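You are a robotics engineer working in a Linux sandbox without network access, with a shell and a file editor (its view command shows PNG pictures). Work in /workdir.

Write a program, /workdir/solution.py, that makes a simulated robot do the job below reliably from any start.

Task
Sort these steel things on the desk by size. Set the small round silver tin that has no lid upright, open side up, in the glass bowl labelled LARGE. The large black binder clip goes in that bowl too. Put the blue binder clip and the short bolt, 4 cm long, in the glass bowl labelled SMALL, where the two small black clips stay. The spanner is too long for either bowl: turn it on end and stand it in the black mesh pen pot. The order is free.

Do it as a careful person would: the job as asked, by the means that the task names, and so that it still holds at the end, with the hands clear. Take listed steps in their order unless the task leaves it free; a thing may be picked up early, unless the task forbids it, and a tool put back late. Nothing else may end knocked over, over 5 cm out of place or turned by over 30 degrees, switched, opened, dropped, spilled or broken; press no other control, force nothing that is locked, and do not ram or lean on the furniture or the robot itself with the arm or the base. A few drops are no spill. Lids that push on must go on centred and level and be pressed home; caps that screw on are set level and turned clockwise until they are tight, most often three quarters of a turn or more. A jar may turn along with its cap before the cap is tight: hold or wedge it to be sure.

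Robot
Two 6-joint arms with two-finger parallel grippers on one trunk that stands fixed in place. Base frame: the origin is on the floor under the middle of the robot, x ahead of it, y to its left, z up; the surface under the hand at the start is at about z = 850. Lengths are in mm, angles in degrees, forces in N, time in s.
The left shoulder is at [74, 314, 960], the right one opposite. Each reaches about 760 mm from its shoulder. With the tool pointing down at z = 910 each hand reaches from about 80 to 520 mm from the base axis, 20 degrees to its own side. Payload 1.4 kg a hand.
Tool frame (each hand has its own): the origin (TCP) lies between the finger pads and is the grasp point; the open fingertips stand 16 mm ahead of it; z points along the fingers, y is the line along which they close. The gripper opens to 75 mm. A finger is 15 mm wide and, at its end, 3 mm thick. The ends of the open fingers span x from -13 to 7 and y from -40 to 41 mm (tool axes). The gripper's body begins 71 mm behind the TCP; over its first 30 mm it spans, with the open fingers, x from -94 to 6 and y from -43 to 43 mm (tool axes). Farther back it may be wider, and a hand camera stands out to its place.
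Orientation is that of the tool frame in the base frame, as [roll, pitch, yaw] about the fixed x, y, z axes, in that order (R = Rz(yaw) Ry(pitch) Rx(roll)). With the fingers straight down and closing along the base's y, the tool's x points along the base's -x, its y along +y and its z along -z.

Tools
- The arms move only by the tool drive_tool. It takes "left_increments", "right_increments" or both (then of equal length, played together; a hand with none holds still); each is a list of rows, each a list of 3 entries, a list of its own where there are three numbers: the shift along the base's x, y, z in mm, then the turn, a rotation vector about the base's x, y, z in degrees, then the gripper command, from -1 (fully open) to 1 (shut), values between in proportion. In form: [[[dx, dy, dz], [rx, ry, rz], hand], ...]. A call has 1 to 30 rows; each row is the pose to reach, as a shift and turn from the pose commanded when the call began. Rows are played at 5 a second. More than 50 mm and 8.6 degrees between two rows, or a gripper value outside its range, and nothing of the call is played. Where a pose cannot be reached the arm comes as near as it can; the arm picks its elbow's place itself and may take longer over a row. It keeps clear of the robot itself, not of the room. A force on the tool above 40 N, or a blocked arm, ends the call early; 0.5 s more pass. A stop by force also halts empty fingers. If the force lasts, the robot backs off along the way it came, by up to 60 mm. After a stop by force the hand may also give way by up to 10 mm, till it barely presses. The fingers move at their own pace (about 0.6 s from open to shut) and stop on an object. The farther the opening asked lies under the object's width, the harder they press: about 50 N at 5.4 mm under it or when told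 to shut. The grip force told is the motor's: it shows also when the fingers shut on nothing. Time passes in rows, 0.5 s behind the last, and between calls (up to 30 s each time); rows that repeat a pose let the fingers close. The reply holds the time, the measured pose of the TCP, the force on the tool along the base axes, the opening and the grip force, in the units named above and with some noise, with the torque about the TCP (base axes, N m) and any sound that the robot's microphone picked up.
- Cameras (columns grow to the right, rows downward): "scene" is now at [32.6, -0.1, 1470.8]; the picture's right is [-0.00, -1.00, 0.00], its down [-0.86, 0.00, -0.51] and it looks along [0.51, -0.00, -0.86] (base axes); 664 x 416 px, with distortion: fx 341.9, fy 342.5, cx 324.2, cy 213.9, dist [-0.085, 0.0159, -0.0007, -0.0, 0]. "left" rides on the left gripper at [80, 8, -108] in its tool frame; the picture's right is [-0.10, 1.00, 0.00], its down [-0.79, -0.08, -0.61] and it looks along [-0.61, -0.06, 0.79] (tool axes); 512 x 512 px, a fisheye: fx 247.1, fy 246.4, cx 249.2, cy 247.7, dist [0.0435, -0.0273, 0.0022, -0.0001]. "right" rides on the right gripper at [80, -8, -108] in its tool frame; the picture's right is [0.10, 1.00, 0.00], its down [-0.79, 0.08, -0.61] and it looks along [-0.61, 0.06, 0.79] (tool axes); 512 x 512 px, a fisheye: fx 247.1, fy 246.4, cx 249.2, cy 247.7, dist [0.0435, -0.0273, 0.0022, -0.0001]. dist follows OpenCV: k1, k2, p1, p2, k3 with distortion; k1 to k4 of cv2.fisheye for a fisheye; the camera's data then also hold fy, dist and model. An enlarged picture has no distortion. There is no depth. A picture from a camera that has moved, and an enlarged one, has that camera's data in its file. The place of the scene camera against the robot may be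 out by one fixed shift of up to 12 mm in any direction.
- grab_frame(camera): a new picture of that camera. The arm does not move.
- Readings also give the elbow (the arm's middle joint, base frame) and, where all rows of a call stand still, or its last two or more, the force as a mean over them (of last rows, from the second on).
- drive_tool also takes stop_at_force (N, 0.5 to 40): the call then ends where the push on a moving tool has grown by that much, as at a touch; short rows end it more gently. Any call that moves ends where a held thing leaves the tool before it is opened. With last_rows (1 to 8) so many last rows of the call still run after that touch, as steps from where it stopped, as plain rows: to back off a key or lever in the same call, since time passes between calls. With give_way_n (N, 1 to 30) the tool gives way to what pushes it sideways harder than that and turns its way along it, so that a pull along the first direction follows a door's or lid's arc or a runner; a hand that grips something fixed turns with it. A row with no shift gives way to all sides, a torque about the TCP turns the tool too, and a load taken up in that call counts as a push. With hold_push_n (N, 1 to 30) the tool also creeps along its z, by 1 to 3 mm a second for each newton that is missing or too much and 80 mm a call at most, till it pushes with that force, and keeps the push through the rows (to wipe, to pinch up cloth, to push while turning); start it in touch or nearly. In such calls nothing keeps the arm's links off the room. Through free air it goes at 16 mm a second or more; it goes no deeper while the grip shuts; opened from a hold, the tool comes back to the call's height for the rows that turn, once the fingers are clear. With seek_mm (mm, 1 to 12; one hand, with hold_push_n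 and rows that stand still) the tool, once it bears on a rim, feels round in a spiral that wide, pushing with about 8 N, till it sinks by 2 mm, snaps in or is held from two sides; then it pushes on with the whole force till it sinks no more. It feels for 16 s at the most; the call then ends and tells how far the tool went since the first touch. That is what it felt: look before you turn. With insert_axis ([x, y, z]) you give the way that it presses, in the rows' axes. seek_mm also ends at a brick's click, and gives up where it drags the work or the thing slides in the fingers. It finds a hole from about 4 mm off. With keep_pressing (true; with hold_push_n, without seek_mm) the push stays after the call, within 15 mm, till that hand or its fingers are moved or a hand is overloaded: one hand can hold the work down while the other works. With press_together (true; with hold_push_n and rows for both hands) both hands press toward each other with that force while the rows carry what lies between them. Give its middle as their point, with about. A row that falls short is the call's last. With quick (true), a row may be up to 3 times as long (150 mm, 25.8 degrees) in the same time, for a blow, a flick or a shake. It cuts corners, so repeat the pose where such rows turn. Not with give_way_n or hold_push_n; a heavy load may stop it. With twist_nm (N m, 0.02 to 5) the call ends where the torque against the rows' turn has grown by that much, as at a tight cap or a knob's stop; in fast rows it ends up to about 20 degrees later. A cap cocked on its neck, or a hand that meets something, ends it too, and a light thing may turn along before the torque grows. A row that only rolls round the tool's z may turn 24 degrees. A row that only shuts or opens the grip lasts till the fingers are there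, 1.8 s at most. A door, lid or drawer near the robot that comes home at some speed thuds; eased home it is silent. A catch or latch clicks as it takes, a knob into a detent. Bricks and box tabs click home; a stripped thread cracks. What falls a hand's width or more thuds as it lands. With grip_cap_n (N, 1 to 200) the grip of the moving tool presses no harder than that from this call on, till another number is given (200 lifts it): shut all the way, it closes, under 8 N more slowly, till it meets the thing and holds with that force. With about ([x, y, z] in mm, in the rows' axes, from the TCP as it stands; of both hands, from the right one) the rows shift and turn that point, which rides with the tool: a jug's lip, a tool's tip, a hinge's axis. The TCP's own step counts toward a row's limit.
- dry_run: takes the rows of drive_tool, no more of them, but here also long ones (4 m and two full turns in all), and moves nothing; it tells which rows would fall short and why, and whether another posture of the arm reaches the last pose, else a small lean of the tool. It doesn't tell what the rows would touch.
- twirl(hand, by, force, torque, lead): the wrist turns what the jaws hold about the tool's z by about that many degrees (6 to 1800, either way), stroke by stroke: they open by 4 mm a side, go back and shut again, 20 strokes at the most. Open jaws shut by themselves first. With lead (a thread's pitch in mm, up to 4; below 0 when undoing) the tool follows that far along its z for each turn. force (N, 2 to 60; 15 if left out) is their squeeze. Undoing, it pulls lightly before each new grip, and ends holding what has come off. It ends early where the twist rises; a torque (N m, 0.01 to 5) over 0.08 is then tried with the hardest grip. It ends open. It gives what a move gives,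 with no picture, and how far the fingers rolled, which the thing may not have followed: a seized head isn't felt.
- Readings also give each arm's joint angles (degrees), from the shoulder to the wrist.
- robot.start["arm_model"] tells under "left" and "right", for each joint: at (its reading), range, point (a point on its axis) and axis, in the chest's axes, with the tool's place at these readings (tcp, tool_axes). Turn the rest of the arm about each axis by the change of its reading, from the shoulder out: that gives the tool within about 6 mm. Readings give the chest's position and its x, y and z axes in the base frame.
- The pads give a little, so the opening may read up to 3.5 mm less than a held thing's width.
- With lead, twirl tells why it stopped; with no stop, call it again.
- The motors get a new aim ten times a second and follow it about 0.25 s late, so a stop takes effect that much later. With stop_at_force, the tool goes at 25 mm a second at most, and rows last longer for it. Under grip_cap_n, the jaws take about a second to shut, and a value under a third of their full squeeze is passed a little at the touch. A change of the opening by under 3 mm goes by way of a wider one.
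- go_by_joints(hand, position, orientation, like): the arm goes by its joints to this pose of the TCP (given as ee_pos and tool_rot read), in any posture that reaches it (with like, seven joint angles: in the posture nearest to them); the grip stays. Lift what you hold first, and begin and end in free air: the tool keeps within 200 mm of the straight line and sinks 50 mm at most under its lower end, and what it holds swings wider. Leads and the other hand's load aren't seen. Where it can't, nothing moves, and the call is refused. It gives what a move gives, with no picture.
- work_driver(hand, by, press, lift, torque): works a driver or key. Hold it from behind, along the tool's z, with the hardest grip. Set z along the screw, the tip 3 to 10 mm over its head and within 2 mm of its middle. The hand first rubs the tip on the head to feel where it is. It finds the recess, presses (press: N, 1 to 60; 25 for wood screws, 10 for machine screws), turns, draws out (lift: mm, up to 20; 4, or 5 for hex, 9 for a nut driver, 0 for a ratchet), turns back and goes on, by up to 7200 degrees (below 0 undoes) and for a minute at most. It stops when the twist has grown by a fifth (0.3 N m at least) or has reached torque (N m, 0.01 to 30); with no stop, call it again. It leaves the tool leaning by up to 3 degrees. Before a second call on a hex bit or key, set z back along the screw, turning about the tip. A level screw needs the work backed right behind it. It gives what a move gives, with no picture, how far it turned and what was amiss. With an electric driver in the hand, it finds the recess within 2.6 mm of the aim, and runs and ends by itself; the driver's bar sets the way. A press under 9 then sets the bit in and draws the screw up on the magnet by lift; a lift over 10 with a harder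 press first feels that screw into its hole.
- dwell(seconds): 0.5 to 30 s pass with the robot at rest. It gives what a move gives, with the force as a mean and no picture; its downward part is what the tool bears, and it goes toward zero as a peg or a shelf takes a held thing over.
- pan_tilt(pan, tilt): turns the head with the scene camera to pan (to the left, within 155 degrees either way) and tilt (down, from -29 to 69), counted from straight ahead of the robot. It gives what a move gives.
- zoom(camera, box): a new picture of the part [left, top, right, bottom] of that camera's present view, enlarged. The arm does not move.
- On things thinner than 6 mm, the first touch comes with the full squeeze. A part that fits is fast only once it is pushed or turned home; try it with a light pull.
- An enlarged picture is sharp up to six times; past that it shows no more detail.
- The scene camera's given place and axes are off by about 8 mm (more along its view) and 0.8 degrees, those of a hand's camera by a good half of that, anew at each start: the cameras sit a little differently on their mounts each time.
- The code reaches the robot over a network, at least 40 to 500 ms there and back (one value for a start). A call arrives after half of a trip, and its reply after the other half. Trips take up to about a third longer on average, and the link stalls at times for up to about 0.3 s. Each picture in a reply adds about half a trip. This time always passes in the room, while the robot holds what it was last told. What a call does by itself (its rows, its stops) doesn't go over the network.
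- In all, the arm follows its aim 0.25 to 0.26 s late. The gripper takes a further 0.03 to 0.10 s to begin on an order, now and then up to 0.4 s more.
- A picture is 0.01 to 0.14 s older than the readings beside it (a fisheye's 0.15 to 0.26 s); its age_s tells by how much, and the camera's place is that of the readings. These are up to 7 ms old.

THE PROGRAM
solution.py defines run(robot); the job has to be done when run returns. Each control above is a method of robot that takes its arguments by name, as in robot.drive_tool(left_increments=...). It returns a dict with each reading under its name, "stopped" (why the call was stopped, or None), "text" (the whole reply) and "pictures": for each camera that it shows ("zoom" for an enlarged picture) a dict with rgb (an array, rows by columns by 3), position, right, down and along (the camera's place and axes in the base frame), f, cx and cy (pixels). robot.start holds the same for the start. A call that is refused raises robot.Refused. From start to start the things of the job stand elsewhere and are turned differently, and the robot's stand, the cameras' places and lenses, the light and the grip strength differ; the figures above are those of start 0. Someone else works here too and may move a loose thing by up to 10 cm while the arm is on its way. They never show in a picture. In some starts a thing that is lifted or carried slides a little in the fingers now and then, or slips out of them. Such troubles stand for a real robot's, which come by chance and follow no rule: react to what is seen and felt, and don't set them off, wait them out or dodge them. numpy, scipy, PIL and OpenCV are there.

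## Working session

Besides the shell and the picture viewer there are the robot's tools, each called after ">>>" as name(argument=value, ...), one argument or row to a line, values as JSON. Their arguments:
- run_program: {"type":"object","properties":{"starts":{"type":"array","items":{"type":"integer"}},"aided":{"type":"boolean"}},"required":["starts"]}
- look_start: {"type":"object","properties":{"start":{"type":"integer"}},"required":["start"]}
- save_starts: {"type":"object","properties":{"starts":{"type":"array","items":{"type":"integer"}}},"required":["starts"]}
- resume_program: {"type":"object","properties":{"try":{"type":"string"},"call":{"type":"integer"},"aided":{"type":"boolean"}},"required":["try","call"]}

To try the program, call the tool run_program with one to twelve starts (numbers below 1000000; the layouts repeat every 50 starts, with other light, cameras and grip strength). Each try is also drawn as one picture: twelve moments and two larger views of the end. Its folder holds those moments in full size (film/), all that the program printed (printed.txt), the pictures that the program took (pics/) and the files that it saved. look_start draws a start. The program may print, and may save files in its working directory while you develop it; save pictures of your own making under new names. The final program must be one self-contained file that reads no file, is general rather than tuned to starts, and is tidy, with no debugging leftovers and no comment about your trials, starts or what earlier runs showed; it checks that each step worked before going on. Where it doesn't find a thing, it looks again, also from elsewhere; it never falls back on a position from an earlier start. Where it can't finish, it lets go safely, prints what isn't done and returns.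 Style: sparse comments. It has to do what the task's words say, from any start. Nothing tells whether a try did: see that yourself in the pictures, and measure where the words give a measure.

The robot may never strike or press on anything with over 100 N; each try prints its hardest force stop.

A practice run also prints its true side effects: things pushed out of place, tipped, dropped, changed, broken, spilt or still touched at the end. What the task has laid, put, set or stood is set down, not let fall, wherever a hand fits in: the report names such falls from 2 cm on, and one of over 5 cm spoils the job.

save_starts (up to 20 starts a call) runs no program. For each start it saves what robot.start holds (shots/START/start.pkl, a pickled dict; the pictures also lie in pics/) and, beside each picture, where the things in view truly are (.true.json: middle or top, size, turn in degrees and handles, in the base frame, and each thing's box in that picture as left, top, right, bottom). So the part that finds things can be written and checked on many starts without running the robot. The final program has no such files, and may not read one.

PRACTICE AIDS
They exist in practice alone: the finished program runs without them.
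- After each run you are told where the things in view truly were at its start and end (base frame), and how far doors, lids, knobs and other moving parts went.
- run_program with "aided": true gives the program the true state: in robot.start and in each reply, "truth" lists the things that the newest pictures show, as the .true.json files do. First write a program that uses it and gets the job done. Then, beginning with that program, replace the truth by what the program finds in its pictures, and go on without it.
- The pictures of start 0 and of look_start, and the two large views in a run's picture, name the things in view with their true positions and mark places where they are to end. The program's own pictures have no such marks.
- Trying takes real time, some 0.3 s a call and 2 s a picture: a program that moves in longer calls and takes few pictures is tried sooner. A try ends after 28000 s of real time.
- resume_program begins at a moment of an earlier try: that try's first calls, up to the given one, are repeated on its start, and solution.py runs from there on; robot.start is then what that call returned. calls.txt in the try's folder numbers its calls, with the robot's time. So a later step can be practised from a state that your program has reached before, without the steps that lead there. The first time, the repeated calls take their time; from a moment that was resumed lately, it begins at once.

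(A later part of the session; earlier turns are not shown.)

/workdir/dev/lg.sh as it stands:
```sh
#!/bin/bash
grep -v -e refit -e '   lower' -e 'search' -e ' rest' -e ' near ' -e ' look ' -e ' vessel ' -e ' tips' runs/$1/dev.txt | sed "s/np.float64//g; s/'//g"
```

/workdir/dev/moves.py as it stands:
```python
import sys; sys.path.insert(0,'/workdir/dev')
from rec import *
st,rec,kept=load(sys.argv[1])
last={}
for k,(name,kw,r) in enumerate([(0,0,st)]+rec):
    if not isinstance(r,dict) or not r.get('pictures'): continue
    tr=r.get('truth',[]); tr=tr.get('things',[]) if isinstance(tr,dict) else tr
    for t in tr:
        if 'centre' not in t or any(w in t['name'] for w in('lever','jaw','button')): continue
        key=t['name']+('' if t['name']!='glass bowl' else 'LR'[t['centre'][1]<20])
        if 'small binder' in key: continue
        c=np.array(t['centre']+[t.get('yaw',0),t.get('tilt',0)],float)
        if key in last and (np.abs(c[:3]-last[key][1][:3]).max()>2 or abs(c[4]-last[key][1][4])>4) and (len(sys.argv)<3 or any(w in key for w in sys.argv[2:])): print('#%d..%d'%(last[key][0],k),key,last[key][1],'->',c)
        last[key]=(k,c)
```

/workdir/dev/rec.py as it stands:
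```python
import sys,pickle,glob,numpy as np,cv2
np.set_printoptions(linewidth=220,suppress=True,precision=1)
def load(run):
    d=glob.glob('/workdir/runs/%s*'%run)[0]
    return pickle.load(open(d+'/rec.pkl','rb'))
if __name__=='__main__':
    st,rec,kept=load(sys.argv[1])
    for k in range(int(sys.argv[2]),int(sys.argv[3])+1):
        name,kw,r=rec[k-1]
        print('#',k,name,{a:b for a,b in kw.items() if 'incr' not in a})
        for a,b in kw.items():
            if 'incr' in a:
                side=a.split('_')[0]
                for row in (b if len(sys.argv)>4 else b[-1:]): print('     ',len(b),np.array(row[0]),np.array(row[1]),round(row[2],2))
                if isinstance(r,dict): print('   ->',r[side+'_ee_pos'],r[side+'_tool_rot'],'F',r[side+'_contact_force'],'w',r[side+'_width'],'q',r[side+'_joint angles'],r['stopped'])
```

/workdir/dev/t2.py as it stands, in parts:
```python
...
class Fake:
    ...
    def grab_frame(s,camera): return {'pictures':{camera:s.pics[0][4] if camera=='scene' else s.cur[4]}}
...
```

>>> run_program(
  starts=[13,51,52,53,54,56,58,63],
  aided=true,
)

```text
start 13: the program ran to its end; ended at 534 s after 378 calls; force stops 0; side effects: none; picture: runs/011_start13/film.png
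truly, at the start (base frame, mm): silver disc tin middle [439.0, 463.0, 859.0], turned 169.0 degrees; LARGE bowl top [536.0, 186.0, 856.0], turned 172.0 degrees; large binder clip middle [539.0, 275.0, 857.0], turned -90.0 degrees; glass bowl middle [536.0, 186.0, 878.0], turned 172.0 degrees; blue binder clip middle [453.0, -194.0, 854.0], turned 45.0 degrees; glass bowl middle [543.0, -58.0, 878.0], turned 66.0 degrees; small bolt middle [408.0, -175.0, 856.0], turned 96.0 degrees; spanner middle [400.0, 92.0, 854.0], turned -82.0 degrees; pen pot middle [539.0, 70.0, 899.0], turned -174.0 degrees; blue binder clip jaw middle [453.0, -194.0, 856.0], turned to -0.0 degrees (shut 0.0, open 38.0); blue binder clip lever middle [441.0, -182.0, 855.0], turned to -0.0 degrees (shut 0.0, open 160.0); blue binder clip lever middle [441.0, -182.0, 852.0], turned to -0.0 degrees (shut 0.0, open 160.0); small binder clip jaw middle [546.0, -54.0, 862.0], turned to -0.0 degrees (shut 0.0, open 38.0); foam screen wiper middle [680.0, -420.0, 865.0]; usb stick middle [650.0, -500.0, 854.0], turned -65.0 degrees; pick-up magnet middle [640.0, 470.0, 872.0], turned -90.0 degrees
truly, at the end (base frame, mm): silver disc tin middle [542.0, 195.0, 865.0], turned -152.0 degrees; LARGE bowl top [536.0, 186.0, 856.0], turned 172.0 degrees; glass bowl middle [536.0, 186.0, 878.0], turned 172.0 degrees; blue binder clip middle [553.0, -82.0, 865.0], turned 65.0 degrees; glass bowl middle [546.0, -57.0, 878.0], turned 66.0 degrees; small bolt middle [554.0, -59.0, 861.0], turned -128.0 degrees; spanner middle [550.0, 55.0, 927.0], turned -70.0 degrees; pen pot middle [539.0, 70.0, 899.0], turned -174.0 degrees; pick-up magnet middle [640.0, 470.0, 872.0], turned -90.0 degrees; usb stick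 middle [650.0, -500.0, 854.0], turned -65.0 degrees; kitchen scale tare button middle [664.0, 545.0, 869.0], slid to -0.0 (shut 0.0, open 2.0); large binder clip lever middle [536.0, 186.0, 888.0], turned to -0.0 degrees (shut 0.0, open 160.0); large binder clip lever middle [539.0, 187.0, 884.0], turned to 0.0 degrees (shut 0.0, open 160.0); large binder clip jaw middle [518.0, 174.0, 871.0], turned to -0.0 degrees (shut 0.0, open 38.0); foam screen wiper middle [680.0, -420.0, 865.0]
truly, parts that move: blue binder clip jaw turns from 0 (shut) to 38 (open) degrees: -0 at the start, -0 to -0 on the way, -0 at the end; blue binder clip lever turns from 0 (shut) to 160 (open) degrees: -0 at the start, -0 to -0 on the way, -0 at the end; blue binder clip lever turns from 0 (shut) to 160 (open) degrees: -0 at the start, -0 to -0 on the way, -0 at the end; small binder clip jaw turns from 0 (shut) to 38 (open) degrees: -0 at the start, -0 to -0 on the way, -0 at the end; large binder clip jaw turns from 0 (shut) to 38 (open) degrees: -0 at the start, -0 to -0 on the way, -0 at the end; large binder clip lever turns from 0 (shut) to 160 (open) degrees: -0 at the start, -0 to -0 on the way, -0 at the end; large binder clip lever turns from 0 (shut) to 160 (open) degrees: -0 at the start, -0 to -0 on the way, -0 at the end; large binder clip lever turns from 0 (shut) to 160 (open) degrees: -0 at the start, -0 to -0 on the way, -0 at the end
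Looking again: the rim of a bowl is not where it was.

start 51: the program ran to its end; ended at 747 s after 453 calls; force stops 0; side effects: spanner on the floor; spanner was dropped, not set down; picture: runs/011_start51/film.png
truly, at the start (base frame, mm): silver disc tin middle [507.0, 287.0, 859.0], turned -125.0 degrees; LARGE bowl top [549.0, 126.0, 856.0], turned 74.0 degrees; large binder clip middle [454.0, 84.0, 857.0], turned 56.0 degrees; glass bowl middle [549.0, 126.0, 878.0], turned 74.0 degrees; blue binder clip middle [459.0, -289.0, 854.0], turned 103.0 degrees; glass bowl middle [540.0, -270.0, 878.0], turned 1.0 degrees; small bolt middle [507.0, -129.0, 856.0], turned 110.0 degrees; spanner middle [382.0, 20.0, 854.0], turned -110.0 degrees; pen pot middle [570.0, -10.0, 899.0], turned -80.0 degrees; blue binder clip lever middle [443.0, -293.0, 855.0], turned to -0.0 degrees (shut 0.0, open 160.0); blue binder clip lever middle [443.0, -293.0, 852.0], turned to -0.0 degrees (shut 0.0, open 160.0); blue binder clip jaw middle [459.0, -289.0, 856.0], turned to -0.0 degrees (shut 0.0, open 38.0); small binder clip jaw middle [553.0, -250.0, 867.0], turned to -0.0 degrees (shut 0.0, open 38.0); pick-up magnet middle [640.0, 420.0, 872.0], turned -90.0 degrees; foam screen wiper middle [680.0, -470.0, 865.0]; usb stick middle [650.0, -550.0, 854.0], turned -65.0 degrees
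truly, at the end (base frame, mm): silver disc tin middle [550.0, 114.0, 865.0], turned 160.0 degrees; LARGE bowl top [550.0, 126.0, 856.0], turned 73.0 degrees; large binder clip middle [564.0, 141.0, 867.0], turned 143.0 degrees; glass bowl middle [550.0, 126.0, 878.0], turned 73.0 degrees; glass bowl middle [540.0, -270.0, 878.0], turned 1.0 degrees; pen pot middle [570.0, -10.0, 899.0], turned -80.0 degrees; blue binder clip jaw middle [536.0, -288.0, 864.0], turned to -0.0 degrees (shut 0.0, open 38.0); pick-up magnet middle [640.0, 420.0, 872.0], turned -90.0 degrees; usb stick middle [650.0, -550.0, 854.0], turned -65.0 degrees; small binder clip jaw middle [553.0, -250.0, 867.0], turned to -0.0 degrees (shut 0.0, open 38.0); kitchen scale tare button middle [664.0, 495.0, 869.0], slid to -0.0 (shut 0.0, open 2.0); foam screen wiper middle [680.0, -470.0, 865.0]
truly, parts that move: blue binder clip lever turns from 0 (shut) to 160 (open) degrees: -0 at the start, -0 to -0 on the way, -0 at the end; blue binder clip lever turns from 0 (shut) to 160 (open) degrees: -0 at the start, -0 to -0 on the way, -0 at the end; blue binder clip jaw turns from 0 (shut) to 38 (open) degrees: -0 at the start, -0 to -0 on the way, -0 at the end; small binder clip jaw turns from 0 (shut) to 38 (open) degrees: -0 at the start, -0 to -0 on the way, -0 at the end; large binder clip jaw turns from 0 (shut) to 38 (open) degrees: -0 at the start, -0 to -0 on the way, -0 at the end; kitchen scale tare button slides from 0 (shut) to 2 (open) mm: -0 at the start, -0 to -0 on the way, -0 at the end; small binder clip lever turns from 0 (shut) to 160 (open) degrees: -0 at the start, -0 to -0 on the way, -0 at the end; large binder clip lever turns from 0 (shut) to 160 (open) degrees: -0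 at the start, -0 to -0 on the way, -0 at the end
Looking again: the left arm stopped: stopped in row 11 (left hand): the held thing left the tool; the commanded pose is now the measured one.
Not done: the spanner has not been seen in its place.

start 52: the program ran to its end; ended at 497 s after 374 calls; force stops 0; side effects: none; picture: runs/011_start52/film.png
truly, at the start (base frame, mm): silver disc tin middle [428.0, 299.0, 859.0], turned -14.0 degrees; LARGE bowl top [613.0, 110.0, 856.0], turned 6.0 degrees; large binder clip middle [560.0, 236.0, 857.0], turned -79.0 degrees; glass bowl middle [613.0, 110.0, 878.0], turned 6.0 degrees; blue binder clip middle [420.0, -159.0, 854.0], turned -34.0 degrees; glass bowl middle [530.0, -229.0, 878.0], turned 76.0 degrees; small bolt middle [431.0, -260.0, 856.0], turned -173.0 degrees; spanner middle [486.0, 3.0, 854.0], turned 114.0 degrees; pen pot middle [613.0, -45.0, 899.0], turned 12.0 degrees; blue binder clip jaw middle [420.0, -159.0, 856.0], turned to -0.0 degrees (shut 0.0, open 38.0); small binder clip jaw middle [532.0, -224.0, 862.0], turned to -0.0 degrees (shut 0.0, open 38.0); blue binder clip lever middle [430.0, -145.0, 855.0], turned to -0.0 degrees (shut 0.0, open 160.0); blue binder clip lever middle [429.0, -145.0, 852.0], turned to -0.0 degrees (shut 0.0, open 160.0); large binder clip jaw middle [561.0, 236.0, 860.0], turned to -0.0 degrees (shut 0.0, open 38.0); large binder clip lever middle [588.0, 241.0, 857.0], turned to -0.0 degrees (shut 0.0, open 160.0); large binder clip lever middle [587.0, 241.0, 852.0], turned to -0.0 degrees (shut 0.0, open 160.0)
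truly, at the end (base frame, mm): silver disc tin middle [623.0, 103.0, 865.0], turned 36.0 degrees; LARGE bowl top [613.0, 110.0, 856.0], turned 7.0 degrees; large binder clip middle [592.0, 108.0, 867.0], turned -85.0 degrees; glass bowl middle [613.0, 110.0, 878.0], turned 7.0 degrees; glass bowl middle [528.0, -234.0, 878.0], turned 73.0 degrees; small bolt middle [513.0, -243.0, 862.0], turned 113.0 degrees; spanner middle [627.0, -35.0, 926.0], turned -153.0 degrees; pen pot middle [613.0, -45.0, 899.0], turned 12.0 degrees; small binder clip jaw middle [531.0, -226.0, 862.0], turned to -0.0 degrees (shut 0.0, open 38.0); blue binder clip lever middle [557.0, -240.0, 871.0], turned to -0.0 degrees (shut 0.0, open 160.0); blue binder clip jaw middle [547.0, -228.0, 864.0], turned to -0.0 degrees (shut 0.0, open 38.0); usb stick middle [700.0, -600.0, 854.0], turned -65.0 degrees; pick-up magnet middle [690.0, 370.0, 872.0], turned -90.0 degrees
truly, parts that move: blue binder clip jaw turns from 0 (shut) to 38 (open) degrees: -0 at the start, -0 to -0 on the way, -0 at the end; small binder clip jaw turns from 0 (shut) to 38 (open) degrees: -0 at the start, -0 to -0 on the way, -0 at the end; blue binder clip lever turns from 0 (shut) to 160 (open) degrees: -0 at the start, -0 to -0 on the way, -0 at the end; blue binder clip lever turns from 0 (shut) to 160 (open) degrees: -0 at the start, -0 to -0 on the way, -0 at the end; large binder clip jaw turns from 0 (shut) to 38 (open) degrees: -0 at the start, -0 to -0 on the way, -0 at the end; large binder clip lever turns from 0 (shut) to 160 (open) degrees: -0 at the start, -0 to -0 on the way, -0 at the end; large binder clip lever turns from 0 (shut) to 160 (open) degrees: -0 at the start, -0 to -0 on the way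, -0 at the end; small binder clip lever turns from 0 (shut) to 160 (open) degrees: -0 at the start, -0 to -0 on the way, -0 at the end
Looking again: the tin is not where it was.

start 53: the program ran to its end; ended at 554 s after 377 calls; force stops 0; side effects: large binder clip was let fall 2 cm into its place; picture: runs/011_start53/film.png
truly, at the start (base frame, mm): silver disc tin middle [536.0, 367.0, 859.0], turned 171.0 degrees; LARGE bowl top [594.0, 156.0, 856.0], turned 122.0 degrees; large binder clip middle [440.0, 173.0, 857.0], turned -135.0 degrees; glass bowl middle [594.0, 156.0, 878.0], turned 122.0 degrees; glass bowl middle [578.0, -250.0, 878.0], turned -180.0 degrees; small bolt middle [503.0, -150.0, 856.0], turned 28.0 degrees; spanner middle [454.0, 37.0, 854.0], turned -115.0 degrees; pen pot middle [626.0, 6.0, 899.0], turned -79.0 degrees; foam screen wiper middle [730.0, -470.0, 865.0]; large binder clip jaw middle [441.0, 172.0, 860.0], turned to -0.0 degrees (shut 0.0, open 38.0); usb stick middle [700.0, -550.0, 854.0], turned -65.0 degrees; pick-up magnet middle [690.0, 420.0, 872.0], turned -90.0 degrees; kitchen scale tare button middle [714.0, 495.0, 869.0], slid to -0.0 (shut 0.0, open 2.0); large binder clip lever middle [460.0, 153.0, 857.0], turned to -0.0 degrees (shut 0.0, open 160.0); large binder clip lever middle [460.0, 153.0, 852.0], turned to -0.0 degrees (shut 0.0, open 160.0); cell tester middle [719.0, 725.0, 862.0], turned -90.0 degrees
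truly, at the end (base frame, mm): silver disc tin middle [605.0, 156.0, 865.0], turned 109.0 degrees; LARGE bowl top [594.0, 156.0, 856.0], turned 122.0 degrees; glass bowl middle [594.0, 156.0, 878.0], turned 122.0 degrees; glass bowl middle [579.0, -249.0, 878.0], turned 179.0 degrees; spanner middle [637.0, -7.0, 926.0], turned 144.0 degrees; pen pot middle [625.0, 7.0, 899.0], turned -79.0 degrees; blue binder clip jaw middle [602.0, -251.0, 862.0], turned to -0.0 degrees (shut 0.0, open 38.0); usb stick middle [700.0, -550.0, 854.0], turned -65.0 degrees; pick-up magnet middle [690.0, 420.0, 872.0], turned -90.0 degrees
truly, parts that move: large binder clip jaw turns from 0 (shut) to 38 (open) degrees: -0 at the start, -0 to -0 on the way, -0 at the end; kitchen scale tare button slides from 0 (shut) to 2 (open) mm: -0 at the start, -0 to -0 on the way, -0 at the end; large binder clip lever turns from 0 (shut) to 160 (open) degrees: -0 at the start, -0 to -0 on the way, -0 at the end; large binder clip lever turns from 0 (shut) to 160 (open) degrees: -0 at the start, -0 to -0 on the way, -0 at the end; blue binder clip jaw turns from 0 (shut) to 38 (open) degrees: -0 at the start, -0 to -0 on the way, -0 at the end; blue binder clip lever turns from 0 (shut) to 160 (open) degrees: -0 at the start, -0 to -0 on the way, -0 at the end; blue binder clip lever turns from 0 (shut) to 160 (open) degrees: -0 at the start, -0 to -0 on the way, -0 at the end; small binder clip jaw turns from 0 (shut) to 38 (open) degrees: -0 at the start, -0 to -0 on the way, -0 at the end

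start 54: the program ran to its end; ended at 520 s after 362 calls; force stops 0; side effects: none; picture: runs/011_start54/film.png
truly, at the start (base frame, mm): silver disc tin middle [481.0, 268.0, 859.0], turned -160.0 degrees; LARGE bowl top [650.0, 170.0, 856.0], turned -90.0 degrees; large binder clip middle [564.0, 190.0, 857.0], turned -117.0 degrees; glass bowl middle [650.0, 170.0, 878.0], turned -90.0 degrees; blue binder clip middle [501.0, -128.0, 854.0], turned 2.0 degrees; glass bowl middle [660.0, -234.0, 878.0], turned 179.0 degrees; small bolt middle [463.0, -77.0, 856.0], turned 67.0 degrees; spanner middle [520.0, 20.0, 854.0], turned -90.0 degrees; pen pot middle [634.0, 23.0, 899.0], turned 44.0 degrees; blue binder clip jaw middle [501.0, -128.0, 856.0], turned to -0.0 degrees (shut 0.0, open 38.0); blue binder clip lever middle [500.0, -111.0, 855.0], turned to -0.0 degrees (shut 0.0, open 160.0); foam screen wiper middle [780.0, -470.0, 865.0]; usb stick middle [750.0, -550.0, 854.0], turned -65.0 degrees; large binder clip jaw middle [565.0, 189.0, 860.0], turned to -0.0 degrees (shut 0.0, open 38.0); pick-up magnet middle [740.0, 420.0, 872.0], turned -90.0 degrees
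truly, at the end (base frame, mm): silver disc tin middle [648.0, 175.0, 865.0], turned -136.0 degrees; large binder clip middle [637.0, 173.0, 880.0], turned -91.0 degrees; glass bowl middle [649.0, 172.0, 878.0], turned -87.0 degrees; blue binder clip middle [678.0, -236.0, 862.0], turned -87.0 degrees; glass bowl middle [665.0, -234.0, 878.0], turned -180.0 degrees; small bolt middle [672.0, -222.0, 861.0], turned -14.0 degrees; spanner middle [587.0, -62.0, 926.0], turned 14.0 degrees; pen pot middle [605.0, -55.0, 899.0], turned 43.0 degrees
truly, parts that move: blue binder clip jaw turns from 0 (shut) to 38 (open) degrees: -0 at the start, -0 to -0 on the way, -0 at the end; blue binder clip lever turns from 0 (shut) to 160 (open) degrees: -0 at the start, -0 to -0 on the way, -0 at the end; large binder clip jaw turns from 0 (shut) to 38 (open) degrees: -0 at the start, -0 to -0 on the way, -0 at the end; large binder clip lever turns from 0 (shut) to 160 (open) degrees: -0 at the start, -0 to -0 on the way, -0 at the end; large binder clip lever turns from 0 (shut) to 160 (open) degrees: -0 at the start, -0 to -0 on the way, -0 at the end; blue binder clip lever turns from 0 (shut) to 160 (open) degrees: -0 at the start, -0 to -0 on the way, -0 at the end; blue binder clip lever turns from 0 (shut) to 160 (open) degrees: -0 at the start, -0 to -0 on the way, -0 at the end; kitchen scale tare button slides from 0 (shut) to 2 (open) mm: -0 at the start, -0 to -0 on the way, -0 at the end

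start 56: the program ran to its end; ended at 510 s after 354 calls; force stops 0; side effects: none; picture: runs/011_start56/film.png
truly, at the start (base frame, mm): silver disc tin middle [463.0, 220.0, 859.0], turned -18.0 degrees; LARGE bowl top [570.0, 112.0, 856.0], turned 84.0 degrees; large binder clip middle [532.0, 7.0, 857.0], turned -170.0 degrees; glass bowl middle [570.0, 112.0, 878.0], turned 84.0 degrees; blue binder clip middle [433.0, -297.0, 854.0], turned -121.0 degrees; glass bowl middle [581.0, -201.0, 878.0], turned 62.0 degrees; small bolt middle [476.0, -151.0, 856.0], turned 29.0 degrees; spanner middle [442.0, 21.0, 854.0], turned 117.0 degrees; pen pot middle [622.0, -29.0, 899.0], turned 78.0 degrees; blue binder clip jaw middle [433.0, -297.0, 856.0], turned to -0.0 degrees (shut 0.0, open 38.0); blue binder clip lever middle [447.0, -306.0, 855.0], turned to -0.0 degrees (shut 0.0, open 160.0); blue binder clip lever middle [447.0, -306.0, 852.0], turned to -0.0 degrees (shut 0.0, open 160.0); pick-up magnet middle [690.0, 370.0, 872.0], turned -90.0 degrees; large binder clip lever middle [537.0, -21.0, 857.0], turned to -0.0 degrees (shut 0.0, open 160.0); large binder clip lever middle [537.0, -21.0, 852.0], turned to -0.0 degrees (shut 0.0, open 160.0); large binder clip jaw middle [532.0, 6.0, 860.0], turned to -0.0 degrees (shut 0.0, open 38.0)
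truly, at the end (base frame, mm): silver disc tin middle [580.0, 105.0, 865.0], turned -76.0 degrees; LARGE bowl top [570.0, 112.0, 856.0], turned 84.0 degrees; large binder clip middle [558.0, 126.0, 867.0], turned -150.0 degrees; glass bowl middle [570.0, 112.0, 878.0], turned 84.0 degrees; glass bowl middle [585.0, -204.0, 878.0], turned 62.0 degrees; small bolt middle [606.0, -199.0, 862.0], turned 101.0 degrees; spanner middle [640.0, -5.0, 938.0], turned -132.0 degrees; pen pot middle [622.0, -29.0, 899.0], turned 78.0 degrees
truly, parts that move: blue binder clip jaw turns from 0 (shut) to 38 (open) degrees: -0 at the start, -0 to -0 on the way, -0 at the end; blue binder clip lever turns from 0 (shut) to 160 (open) degrees: -0 at the start, -0 to -0 on the way, -0 at the end; blue binder clip lever turns from 0 (shut) to 160 (open) degrees: -0 at the start, -0 to -0 on the way, 0 at the end; large binder clip lever turns from 0 (shut) to 160 (open) degrees: -0 at the start, -0 to -0 on the way, -0 at the end; large binder clip lever turns from 0 (shut) to 160 (open) degrees: -0 at the start, -0 to -0 on the way, -0 at the end; large binder clip jaw turns from 0 (shut) to 38 (open) degrees: -0 at the start, -0 to -0 on the way, -0 at the end; small binder clip jaw turns from 0 (shut) to 38 (open) degrees: -0 at the start, -0 to -0 on the way, -0 at the end; small binder clip lever turns from 0 (shut) to 160 (open) degrees: -0 at the start, -0 to -0 on the way, -0 at the end

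start 58: the program ran to its end; ended at 490 s after 368 calls; force stops 0; side effects: none; picture: runs/011_start58/film.png
truly, at the start (base frame, mm): silver disc tin middle [595.0, 430.0, 859.0], turned 136.0 degrees; LARGE bowl top [600.0, 262.0, 856.0], turned -44.0 degrees; large binder clip middle [467.0, 344.0, 857.0], turned 52.0 degrees; glass bowl middle [600.0, 262.0, 878.0], turned -44.0 degrees; blue binder clip middle [565.0, -78.0, 854.0], turned -102.0 degrees; glass bowl middle [643.0, -197.0, 878.0], turned -15.0 degrees; small bolt middle [597.0, -63.0, 856.0], turned 94.0 degrees; spanner middle [443.0, 50.0, 854.0], turned 65.0 degrees; pen pot middle [588.0, 43.0, 899.0], turned 164.0 degrees; blue binder clip jaw middle [565.0, -78.0, 856.0], turned to -0.0 degrees (shut 0.0, open 38.0); large binder clip lever middle [445.0, 362.0, 857.0], turned to -0.0 degrees (shut 0.0, open 160.0); large binder clip lever middle [445.0, 362.0, 852.0], turned to -0.0 degrees (shut 0.0, open 160.0); large binder clip jaw middle [466.0, 345.0, 860.0], turned to -0.0 degrees (shut 0.0, open 38.0); pick-up magnet middle [690.0, 470.0, 872.0], turned -90.0 degrees
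truly, at the end (base frame, mm): silver disc tin middle [609.0, 259.0, 865.0], turned 91.0 degrees; glass bowl middle [600.0, 262.0, 878.0], turned -44.0 degrees; glass bowl middle [644.0, -198.0, 878.0], turned -13.0 degrees; spanner middle [595.0, 27.0, 928.0], turned -58.0 degrees; pen pot middle [588.0, 43.0, 899.0], turned 164.0 degrees; large binder clip jaw middle [611.0, 283.0, 882.0], turned to -0.0 degrees (shut 0.0, open 38.0); pick-up magnet middle [690.0, 470.0, 872.0], turned -90.0 degrees; usb stick middle [700.0, -500.0, 854.0], turned -65.0 degrees
truly, parts that move: blue binder clip jaw turns from 0 (shut) to 38 (open) degrees: -0 at the start, -0 to -0 on the way, -0 at the end; large binder clip lever turns from 0 (shut) to 160 (open) degrees: -0 at the start, -0 to -0 on the way, -0 at the end; large binder clip lever turns from 0 (shut) to 160 (open) degrees: -0 at the start, -0 to -0 on the way, -0 at the end; large binder clip jaw turns from 0 (shut) to 38 (open) degrees: -0 at the start, -0 to -0 on the way, -0 at the end; kitchen scale tare button slides from 0 (shut) to 2 (open) mm: -0 at the start, -0 to -0 on the way, -0 at the end; blue binder clip lever turns from 0 (shut) to 160 (open) degrees: 0 at the start, 0 to 0 on the way, 0 at the end; blue binder clip lever turns from 0 (shut) to 160 (open) degrees: -0 at the start, -0 to -0 on the way, -0 at the end; blue binder clip lever turns from 0 (shut) to 160 (open) degrees: 0 at the start, 0 to 25.2 on the way, 25.1 at the end

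start 63: the program ran to its end; ended at 532 s after 374 calls; force stops 0; side effects: none; picture: runs/011_start63/film.png
truly, at the start (base frame, mm): silver disc tin middle [439.0, 463.0, 859.0], turned 169.0 degrees; LARGE bowl top [536.0, 186.0, 856.0], turned 172.0 degrees; large binder clip middle [539.0, 275.0, 857.0], turned -90.0 degrees; glass bowl middle [536.0, 186.0, 878.0], turned 172.0 degrees; blue binder clip middle [453.0, -194.0, 854.0], turned 45.0 degrees; glass bowl middle [543.0, -58.0, 878.0], turned 66.0 degrees; small bolt middle [408.0, -175.0, 856.0], turned 96.0 degrees; spanner middle [400.0, 92.0, 854.0], turned -82.0 degrees; pen pot middle [539.0, 70.0, 899.0], turned -174.0 degrees; blue binder clip jaw middle [453.0, -194.0, 856.0], turned to -0.0 degrees (shut 0.0, open 38.0); blue binder clip lever middle [441.0, -182.0, 855.0], turned to -0.0 degrees (shut 0.0, open 160.0); blue binder clip lever middle [441.0, -182.0, 852.0], turned to -0.0 degrees (shut 0.0, open 160.0); small binder clip jaw middle [546.0, -54.0, 862.0], turned to -0.0 degrees (shut 0.0, open 38.0); foam screen wiper middle [680.0, -420.0, 865.0]; pick-up magnet middle [640.0, 470.0, 872.0], turned -90.0 degrees; large binder clip jaw middle [540.0, 275.0, 860.0], turned to -0.0 degrees (shut 0.0, open 38.0)
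truly, at the end (base frame, mm): silver disc tin middle [534.0, 176.0, 865.0], turned 15.0 degrees; LARGE bowl top [536.0, 186.0, 856.0], turned 172.0 degrees; large binder clip middle [552.0, 199.0, 867.0], turned 132.0 degrees; glass bowl middle [536.0, 186.0, 878.0], turned 172.0 degrees; blue binder clip middle [566.0, -47.0, 862.0], turned 112.0 degrees; glass bowl middle [543.0, -59.0, 878.0], turned 67.0 degrees; small bolt middle [543.0, -67.0, 860.0], turned -175.0 degrees; spanner middle [549.0, 54.0, 927.0], turned -67.0 degrees; pen pot middle [539.0, 70.0, 899.0], turned -174.0 degrees; pick-up magnet middle [640.0, 470.0, 872.0], turned -90.0 degrees; kitchen scale tare button middle [664.0, 545.0, 869.0], slid to -0.0 (shut 0.0, open 2.0); usb stick middle [650.0, -500.0, 854.0], turned -65.0 degrees; large binder clip lever middle [538.0, 186.0, 888.0], turned to -0.0 degrees (shut 0.0, open 160.0); large binder clip lever middle [535.0, 183.0, 884.0], turned to 0.0 degrees (shut 0.0, open 160.0); large binder clip jaw middle [554.0, 200.0, 871.0], turned to -0.0 degrees (shut 0.0, open 38.0); foam screen wiper middle [680.0, -420.0, 865.0]
truly, parts that move: blue binder clip jaw turns from 0 (shut) to 38 (open) degrees: -0 at the start, -0 to -0 on the way, -0 at the end; blue binder clip lever turns from 0 (shut) to 160 (open) degrees: -0 at the start, -0 to -0 on the way, -0 at the end; blue binder clip lever turns from 0 (shut) to 160 (open) degrees: -0 at the start, -0 to -0 on the way, -0 at the end; small binder clip jaw turns from 0 (shut) to 38 (open) degrees: -0 at the start, -0 to -0 on the way, -0 at the end; large binder clip jaw turns from 0 (shut) to 38 (open) degrees: -0 at the start, -0 to -0 on the way, -0 at the end; large binder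 clip lever turns from 0 (shut) to 160 (open) degrees: -0 at the start, -0 to -0 on the way, -0 at the end; large binder clip lever turns from 0 (shut) to 160 (open) degrees: -0 at the start, -0 to -0 on the way, -0 at the end; large binder clip lever turns from 0 (shut) to 160 (open) degrees: -0 at the start, -0 to -0 on the way, -0 at the end
```

```bash
cd /workdir; dev/lg.sh 011_start51 | grep -A12 'pick spanner' | cut -c1-220; python3 dev/moves.py 011_start51 spanner; N=$(grep 'held thing' runs/011_start51/dev.txt | sed 's/#\([0-9]*\).*/\1/'); python3 dev/rec.py 011_start51 $((N-3)) $((N-1)) | cut -c1-220; python3 dev/rec.py 011_start51 $N $N all | cut -c1-260; python3 - <<EOF
import sys; sys.path.insert(0,'dev')
from rec import *
st,rec,kept=load('011_start51')
for k in range($N-1,$N+1): print(k+1,rec[k][2]['text'][:700] if k==$N-1 else [l for l in rec[k][2]['text'].split('\n') if 'sound' in l or 'heard' in l])
EOF
```

```text
#309  pick spanner left c0 ypr(69 8 0) o41 -> c5 ypr(-40 87 -2) o45 gap19
#317    seen [-2.  1.] 0.4 0.67 0.89
#333    down 2.4 [-0.5  0.2  2.4] [-0.2 -0.2 -0.1]
#334    width 11.5
#336 !! Looking again: the left arm stopped: stopped in row 11 (left hand): the held thing left the tool; the commanded pose is now the measured one.
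#349  survey {left: [545.0, 135.0], right: [534.0, -261.0], pot: [562.0, -2.0]} {}
#349    sign spanner 0
#385  survey {left: [545.0, 135.0], right: [534.0, -261.0], pot: [562.0, -2.0]} {}
#385    sign spanner 0
#422  survey {left: [545.0, 135.0], right: [534.0, -261.0], pot: [562.0, -2.0]} {}
#422    sign spanner 0
#453 !! Not done: the spanner has not been seen in its place.
#453  cpu 92 clock 746.4
#317..344 spanner [ 382.   20.  854. -110.    1.] -> [208. 162.  37.  58. 155.]
# 333 drive_tool {}
      1 [-0.5  0.   8. ] [-0.7 -0.8 -0.1] -0.08
   -> [394.8, 55.4, 870.4] [-176.5, 7.8, -110.1] F [2.9, -2.5, 4.0] w 41.0 q [33.6, 30.9, 0.0, 89.4, 58.1, 98.4, 103.1] None
# 334 drive_tool {'grip_cap_n': 200}
      4 [0. 0. 0.] [0. 0. 0.] 1.0
   -> [395.1, 55.1, 870.4] [-176.4, 7.8, -110.2] F [1.7, -1.6, 4.0] w 11.5 q [33.6, 30.9, 0.0, 89.4, 58.0, 98.4, 103.1] None
# 335 drive_tool {}
      6 [ 0.7  0.1 35.9] [-0.2 -0.2 -0.1] 1.0
   -> [392.8, 58.3, 890.4] [-178.0, 8.2, -110.3] F [-4.0, 1.9, -3.1] w 11.5 q [33.5, 30.5, 0.0, 85.2, 64.2, 98.4, 103.0] None
# 336 drive_tool {}
      18 [-1.4  2.  -6.2] [0.6 0.8 0.1] 1.0
      18 [-2.3  3.2 -3. ] [0.9 1.4 0.1] 1.0
      18 [-2.3  3.2 12.4] [0.9 1.4 0.1] 1.0
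      18 [-2.2  3.2 27.4] [0.9 1.4 0.1] 1.0
      18 [-2.2  3.1 42. ] [0.9 1.4 0.1] 1.0
      18 [-2.2  3.1 55.8] [0.9 1.4 0.1] 1.0
      18 [-2.1  3.1 68.5] [0.9 1.4 0.1] 1.0
      18 [-2.2  3.1 81.2] [0.8 1.2 0.1] 1.0
      18 [-2.1  3.1 95.6] [0.2 0.5 0. ] 1.0
      18 [ -2.    3.  112.3] [-1.4 -1.6 -0.1] 1.0
      18 [ -1.8   2.9 129. ] [-3.1 -3.6 -0.3] 1.0
      18 [ -1.7   2.9 145.7] [-4.7 -5.8 -0.5] 1.0
      18 [ -1.6   2.9 162.4] [-6.4 -7.9 -0.6] 1.0
      18 [ -1.5   2.8 179.1] [ -8.  -10.1  -0.8] 1.0
      18 [ -1.5   2.8 195.8] [ -9.7 -12.4  -0.9] 1.0
      18 [ -1.5   2.8 212.5] [-11.3 -14.6  -1. ] 1.0
      18 [ -1.4   2.8 224.2] [-12.5 -16.2  -1.1] 1.0
      18 [ -1.5   2.9 230.9] [-13.1 -17.1  -1.1] 1.0
   -> [393.9, 58.4, 996.6] [-176.5, 7.8, -110.1] F [-1.2, 0.6, 0.6] w 0.0 q [33.3, 28.8, 0.0, 63.6, 85.9, 98.4, 102.9] stopped in row 11 (left hand): the held thing left the tool; the commanded pose is now the measured one
336 clock: 516.3
left_ee_pos: [393.9, 58.4, 996.6]
left_tool_rot: [-176.5, 7.8, -110.1]
left_contact_force: [-1.2, 0.6, 0.6]
left_torque: [-0.03, -0.01, -0.01]
left_width: 0.0
left_grasp_force: 32.1
left_joint angles: [33.3, 28.8, 0.0, 63.6, 85.9, 98.4, 102.9]
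left_elbow: [182.8, 219.0, 1191.0]
right_ee_pos: [281.4, -521.8, 1016.2]
right_tool_rot: [-179.3, 15.1, 137.4]
right_contact_force: [1.2, 0.2, -0.2]
right_torque: [-0.03, -0.02, 0.02]
right_width: 75.0
right_grasp_force: 0.0
right_joint angles: [-44.7, 5.1, 0.0, 90.3, 69.4, 90.2, -2.0]
right_elbow: [91.1, -330.0, 1223.0]
left joints allow a turn about the tool's z of: [20.0, -10.0]
chest position: [-0.1, 0.0, 959.9]
chest axes: [[1.0, 0.0,
337 []
```

```bash
cd /workdir; grep -e '^#31[0-9]' -e '^#32[0-9]' -e '^#33[0-6]' runs/011_start51/dev.txt | grep -v -e refit -e vessel | sed "s/np.float64//g" | cut -c1-130; ls runs/011_start51/film; sed -n 330,338p runs/011_start51/calls.txt | cut -c1-150; cat > solution.py <<'EOF'
import numpy as np
def run(robot):
    def tell(r):
        tr = r.get('truth', []); tr = tr.get('things', []) if isinstance(tr, dict) else tr
        print([(t['centre'], t.get('yaw'), t.get('tilt')) for t in tr if t['name'] == 'spanner'])
    s = robot.start
    print(s['left_ee_pos'], s['left_width'], s['left_grasp_force'])
    tell(robot.grab_frame(camera='left'))
    for k in range(12):
        r = robot.drive_tool(left_increments=[[[0, 0, 7], [0, 0, 0], 1.0], [[0, 0, 15], [0, 0, 0], 1.0]])
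        print(r['clock'], r['left_ee_pos'], r['left_width'], r['left_grasp_force'], r['stopped'], end=' ')
        tell(robot.grab_frame(camera='left'))
        if r['stopped']: break
EOF
```

```text
#313    look left 0.92 [ 3.4  2.1 -0.1] [-0.2  0.1  0.2]
#313          rest [ 1.1  0.7 -0.1]
#317    look left 0.9 [-0.2  0.   0.5] [0.1 0.1 0.2]
#317          rest [0.2 0.5 0.2]
#317    seen [-2.  1.] 0.4 0.67 0.89
#321           lower 15.0 11.4 -3.5 [ 0.5 -0.  25.1] [-0.1 -0.4  0.1]
#322           lower 11.5 9.6 0.1 [-0.2  0.7 15.5] [-0.3 -0.6  0.1]
#323           lower 5.7 4.5 1.9 [-0.7  0.4 11. ] [-0.1  0.   0.1]
#324           lower 3.0 1.3 3.1 [ 0.9 -0.6  9.7] [-0.3 -0.2  0.1]
#325           lower 2.2 2.8 4.8 [-0.2 -0.4  6.9] [0.  0.2 0.1]
#326           lower 2.0 0.3 4.2 [ 0.3 -0.6  6.6] [ 0.1  0.  -0. ]
#327           lower 2.0 2.2 5.9 [ 0.1 -0.2  4.4] [-0.   0.1 -0. ]
#328           lower 2.0 2.4 5.7 [-0.5  0.8  2.1] [ 0.1  0.1 -0. ]
#329           lower 2.0 0.1 5.3 [-1.3 -0.4  2. ] [-0.1 -0.1 -0.2]
#330           lower 2.0 0.2 7.3 [-0.1  1.   1.8] [-0.1 -0.1  0. ]
#331           lower 2.0 0.0 9.1 [-0.3  0.4  1.8] [-0.1 -0.1 -0.1]
#332           lower 2.0 0.3 11.1 [-0.8 -0.3  1.5] [-0.1 -0.1 -0.1]
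#333    down 2.4 [-0.5  0.2  2.4] [-0.2 -0.2 -0.1]
#334    width 11.5
#336 !! Looking again: the left arm stopped: stopped in row 11 (left hand): the held thing left the tool; the commanded pose is no
00_0s.png
01_27s.png
02_64s.png
03_88s.png
04_134s.png
05_169s.png
06_240s.png
07_303s.png
08_419s.png
09_518s.png
10_684s.png
11_747s.png
330 506.7 s drive_tool
331 507.6 s drive_tool
332 508.6 s drive_tool
333 509.5 s drive_tool
334 511.2 s drive_tool
335 513.3 s drive_tool
336 516.3 s drive_tool
337 517.6 s dwell
338 518.5 s drive_tool
```

>>> resume_program(
  try="011_start51",
  call=334,
  aided=true,
)

```text
start 51: the program ran to its end; ended at 521 s after 13 calls; force stops 0; side effects: spanner on the floor; picture: runs/012_start51/film.png
truly, at the start (base frame, mm): silver disc tin middle [507.0, 287.0, 859.0], turned -125.0 degrees; LARGE bowl top [549.0, 126.0, 856.0], turned 74.0 degrees; large binder clip middle [454.0, 84.0, 857.0], turned 56.0 degrees; glass bowl middle [549.0, 126.0, 878.0], turned 74.0 degrees; blue binder clip middle [459.0, -289.0, 854.0], turned 103.0 degrees; glass bowl middle [540.0, -270.0, 878.0], turned 1.0 degrees; small bolt middle [507.0, -129.0, 856.0], turned 110.0 degrees; spanner middle [382.0, 20.0, 854.0], turned -110.0 degrees; pen pot middle [570.0, -10.0, 899.0], turned -80.0 degrees; blue binder clip lever middle [443.0, -293.0, 855.0], turned to -0.0 degrees (shut 0.0, open 160.0); blue binder clip lever middle [443.0, -293.0, 852.0], turned to -0.0 degrees (shut 0.0, open 160.0); blue binder clip jaw middle [459.0, -289.0, 856.0], turned to -0.0 degrees (shut 0.0, open 38.0); small binder clip jaw middle [553.0, -250.0, 867.0], turned to -0.0 degrees (shut 0.0, open 38.0); pick-up magnet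 middle [640.0, 420.0, 872.0], turned -90.0 degrees; foam screen wiper middle [680.0, -470.0, 865.0]; usb stick middle [650.0, -550.0, 854.0], turned -65.0 degrees
truly, at the end (base frame, mm): silver disc tin middle [550.0, 114.0, 865.0], turned 160.0 degrees; large binder clip middle [564.0, 141.0, 867.0], turned 143.0 degrees; glass bowl middle [550.0, 126.0, 878.0], turned 73.0 degrees; glass bowl middle [540.0, -270.0, 878.0], turned 1.0 degrees; spanner middle [401.0, 22.0, 4.0], turned -89.0 degrees; pen pot middle [570.0, -10.0, 899.0], turned -80.0 degrees; large binder clip lever middle [550.0, 123.0, 884.0], turned to 0.0 degrees (shut 0.0, open 160.0); large binder clip lever middle [552.0, 125.0, 888.0], turned to -0.0 degrees (shut 0.0, open 160.0); large binder clip jaw middle [565.0, 143.0, 871.0], turned to -0.0 degrees (shut 0.0, open 38.0); small binder clip jaw middle [553.0, -250.0, 867.0], turned to -0.0 degrees (shut 0.0, open 38.0); blue binder clip jaw middle [536.0, -288.0, 864.0], turned to -0.0 degrees (shut 0.0, open 38.0); usb stick middle [650.0, -550.0, 854.0], turned -65.0 degrees; foam screen wiper middle [680.0, -470.0, 865.0]; plywood base board middle [819.0, 5.0, 856.0], turned -85.0 degrees
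truly, parts that move: blue binder clip lever turns from 0 (shut) to 160 (open) degrees: -0 at the start, -0 to -0 on the way, -0 at the end; blue binder clip lever turns from 0 (shut) to 160 (open) degrees: -0 at the start, -0 to -0 on the way, -0 at the end; blue binder clip jaw turns from 0 (shut) to 38 (open) degrees: -0 at the start, -0 to -0 on the way, -0 at the end; small binder clip jaw turns from 0 (shut) to 38 (open) degrees: -0 at the start, -0 to -0 on the way, -0 at the end; large binder clip jaw turns from 0 (shut) to 38 (open) degrees: -0 at the start, -0 to -0 on the way, -0 at the end; large binder clip lever turns from 0 (shut) to 160 (open) degrees: -0 at the start, -0 to -0 on the way, -0 at the end; large binder clip lever turns from 0 (shut) to 160 (open) degrees: -0 at the start, -0 to -0 on the way, -0 at the end; large binder clip lever turns from 0 (shut) to 160 (open) degrees: -0 at the start, -0 to -0 on the way, -0 at the end
[395.3, 55.1, 870.5] 11.5 55.9
[([381.0, 20.0, 854.0], -109.0, 1)]
512.9 [391.7, 58.0, 873.6] 11.5 55.3 None [([378.0, 22.0, 856.0], -109.0, 1)]
514.3 [392.0, 57.6, 885.4] 11.5 55.7 None [([378.0, 22.0, 868.0], -109.0, 2)]
515.9 [392.1, 57.4, 899.6] 11.5 55.9 None [([379.0, 22.0, 882.0], -109.0, 2)]
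517.4 [393.4, 57.6, 914.9] 11.5 56.5 None [([379.0, 21.0, 897.0], -109.0, 2)]
518.9 [394.2, 56.1, 931.0] 0.0 32.1 None [([324.0, 58.0, 760.0], 137.0, 89)]
520.2 [394.7, 56.0, 931.6] 0.0 32.2 stopped in row 1 (left hand): the held thing left the tool; the commanded pose is now the measured one [([401.0, 22.0, 4.0], -89.0, 1)]
```

```bash
cd /workdir; ls; wc src/*.py; cat build.py; python3 build.py; ls runs 2>/dev/null | tail -30
```

```text
build.py
dev
mont.py
pics
runs
shots
solution.py
src
src_007
src_008
start0
tab.py
v
  339  1891 15219 src/p1_geom.py
  375  2699 20855 src/p2_vision.py
  166  1092  9661 src/p3_desk.py
  348  2158 18054 src/p4_arm.py
  187  1420 10173 src/p5_plan.py
  328  1531 14504 src/p6_job.py
 1743 10791 88466 total
import glob,sys,re
s=''.join(open(f).read() for f in sorted(glob.glob('/workdir/src/p*.py')))
if 'final' in sys.argv: s=''.join(l for l in s.splitlines(True) if not l.rstrip().endswith('#D'))
else: s+=open('/workdir/dev/devhead.py').read()
compile(s,'solution.py','exec'); open('/workdir/solution.py','w').write(s); print(len(s.splitlines()),'lines')
1784 lines
008_start1
008_start2
008_start3
008_start4
008_start5
008_start6
009_start10
009_start11
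009_start12
009_start5
009_start7
009_start8
009_start9
010_start0
010_start13
010_start14
010_start15
010_start16
010_start17
010_start18
010_start19
011_start13
011_start51
011_start52
011_start53
011_start54
011_start56
011_start58
011_start63
012_start51
```

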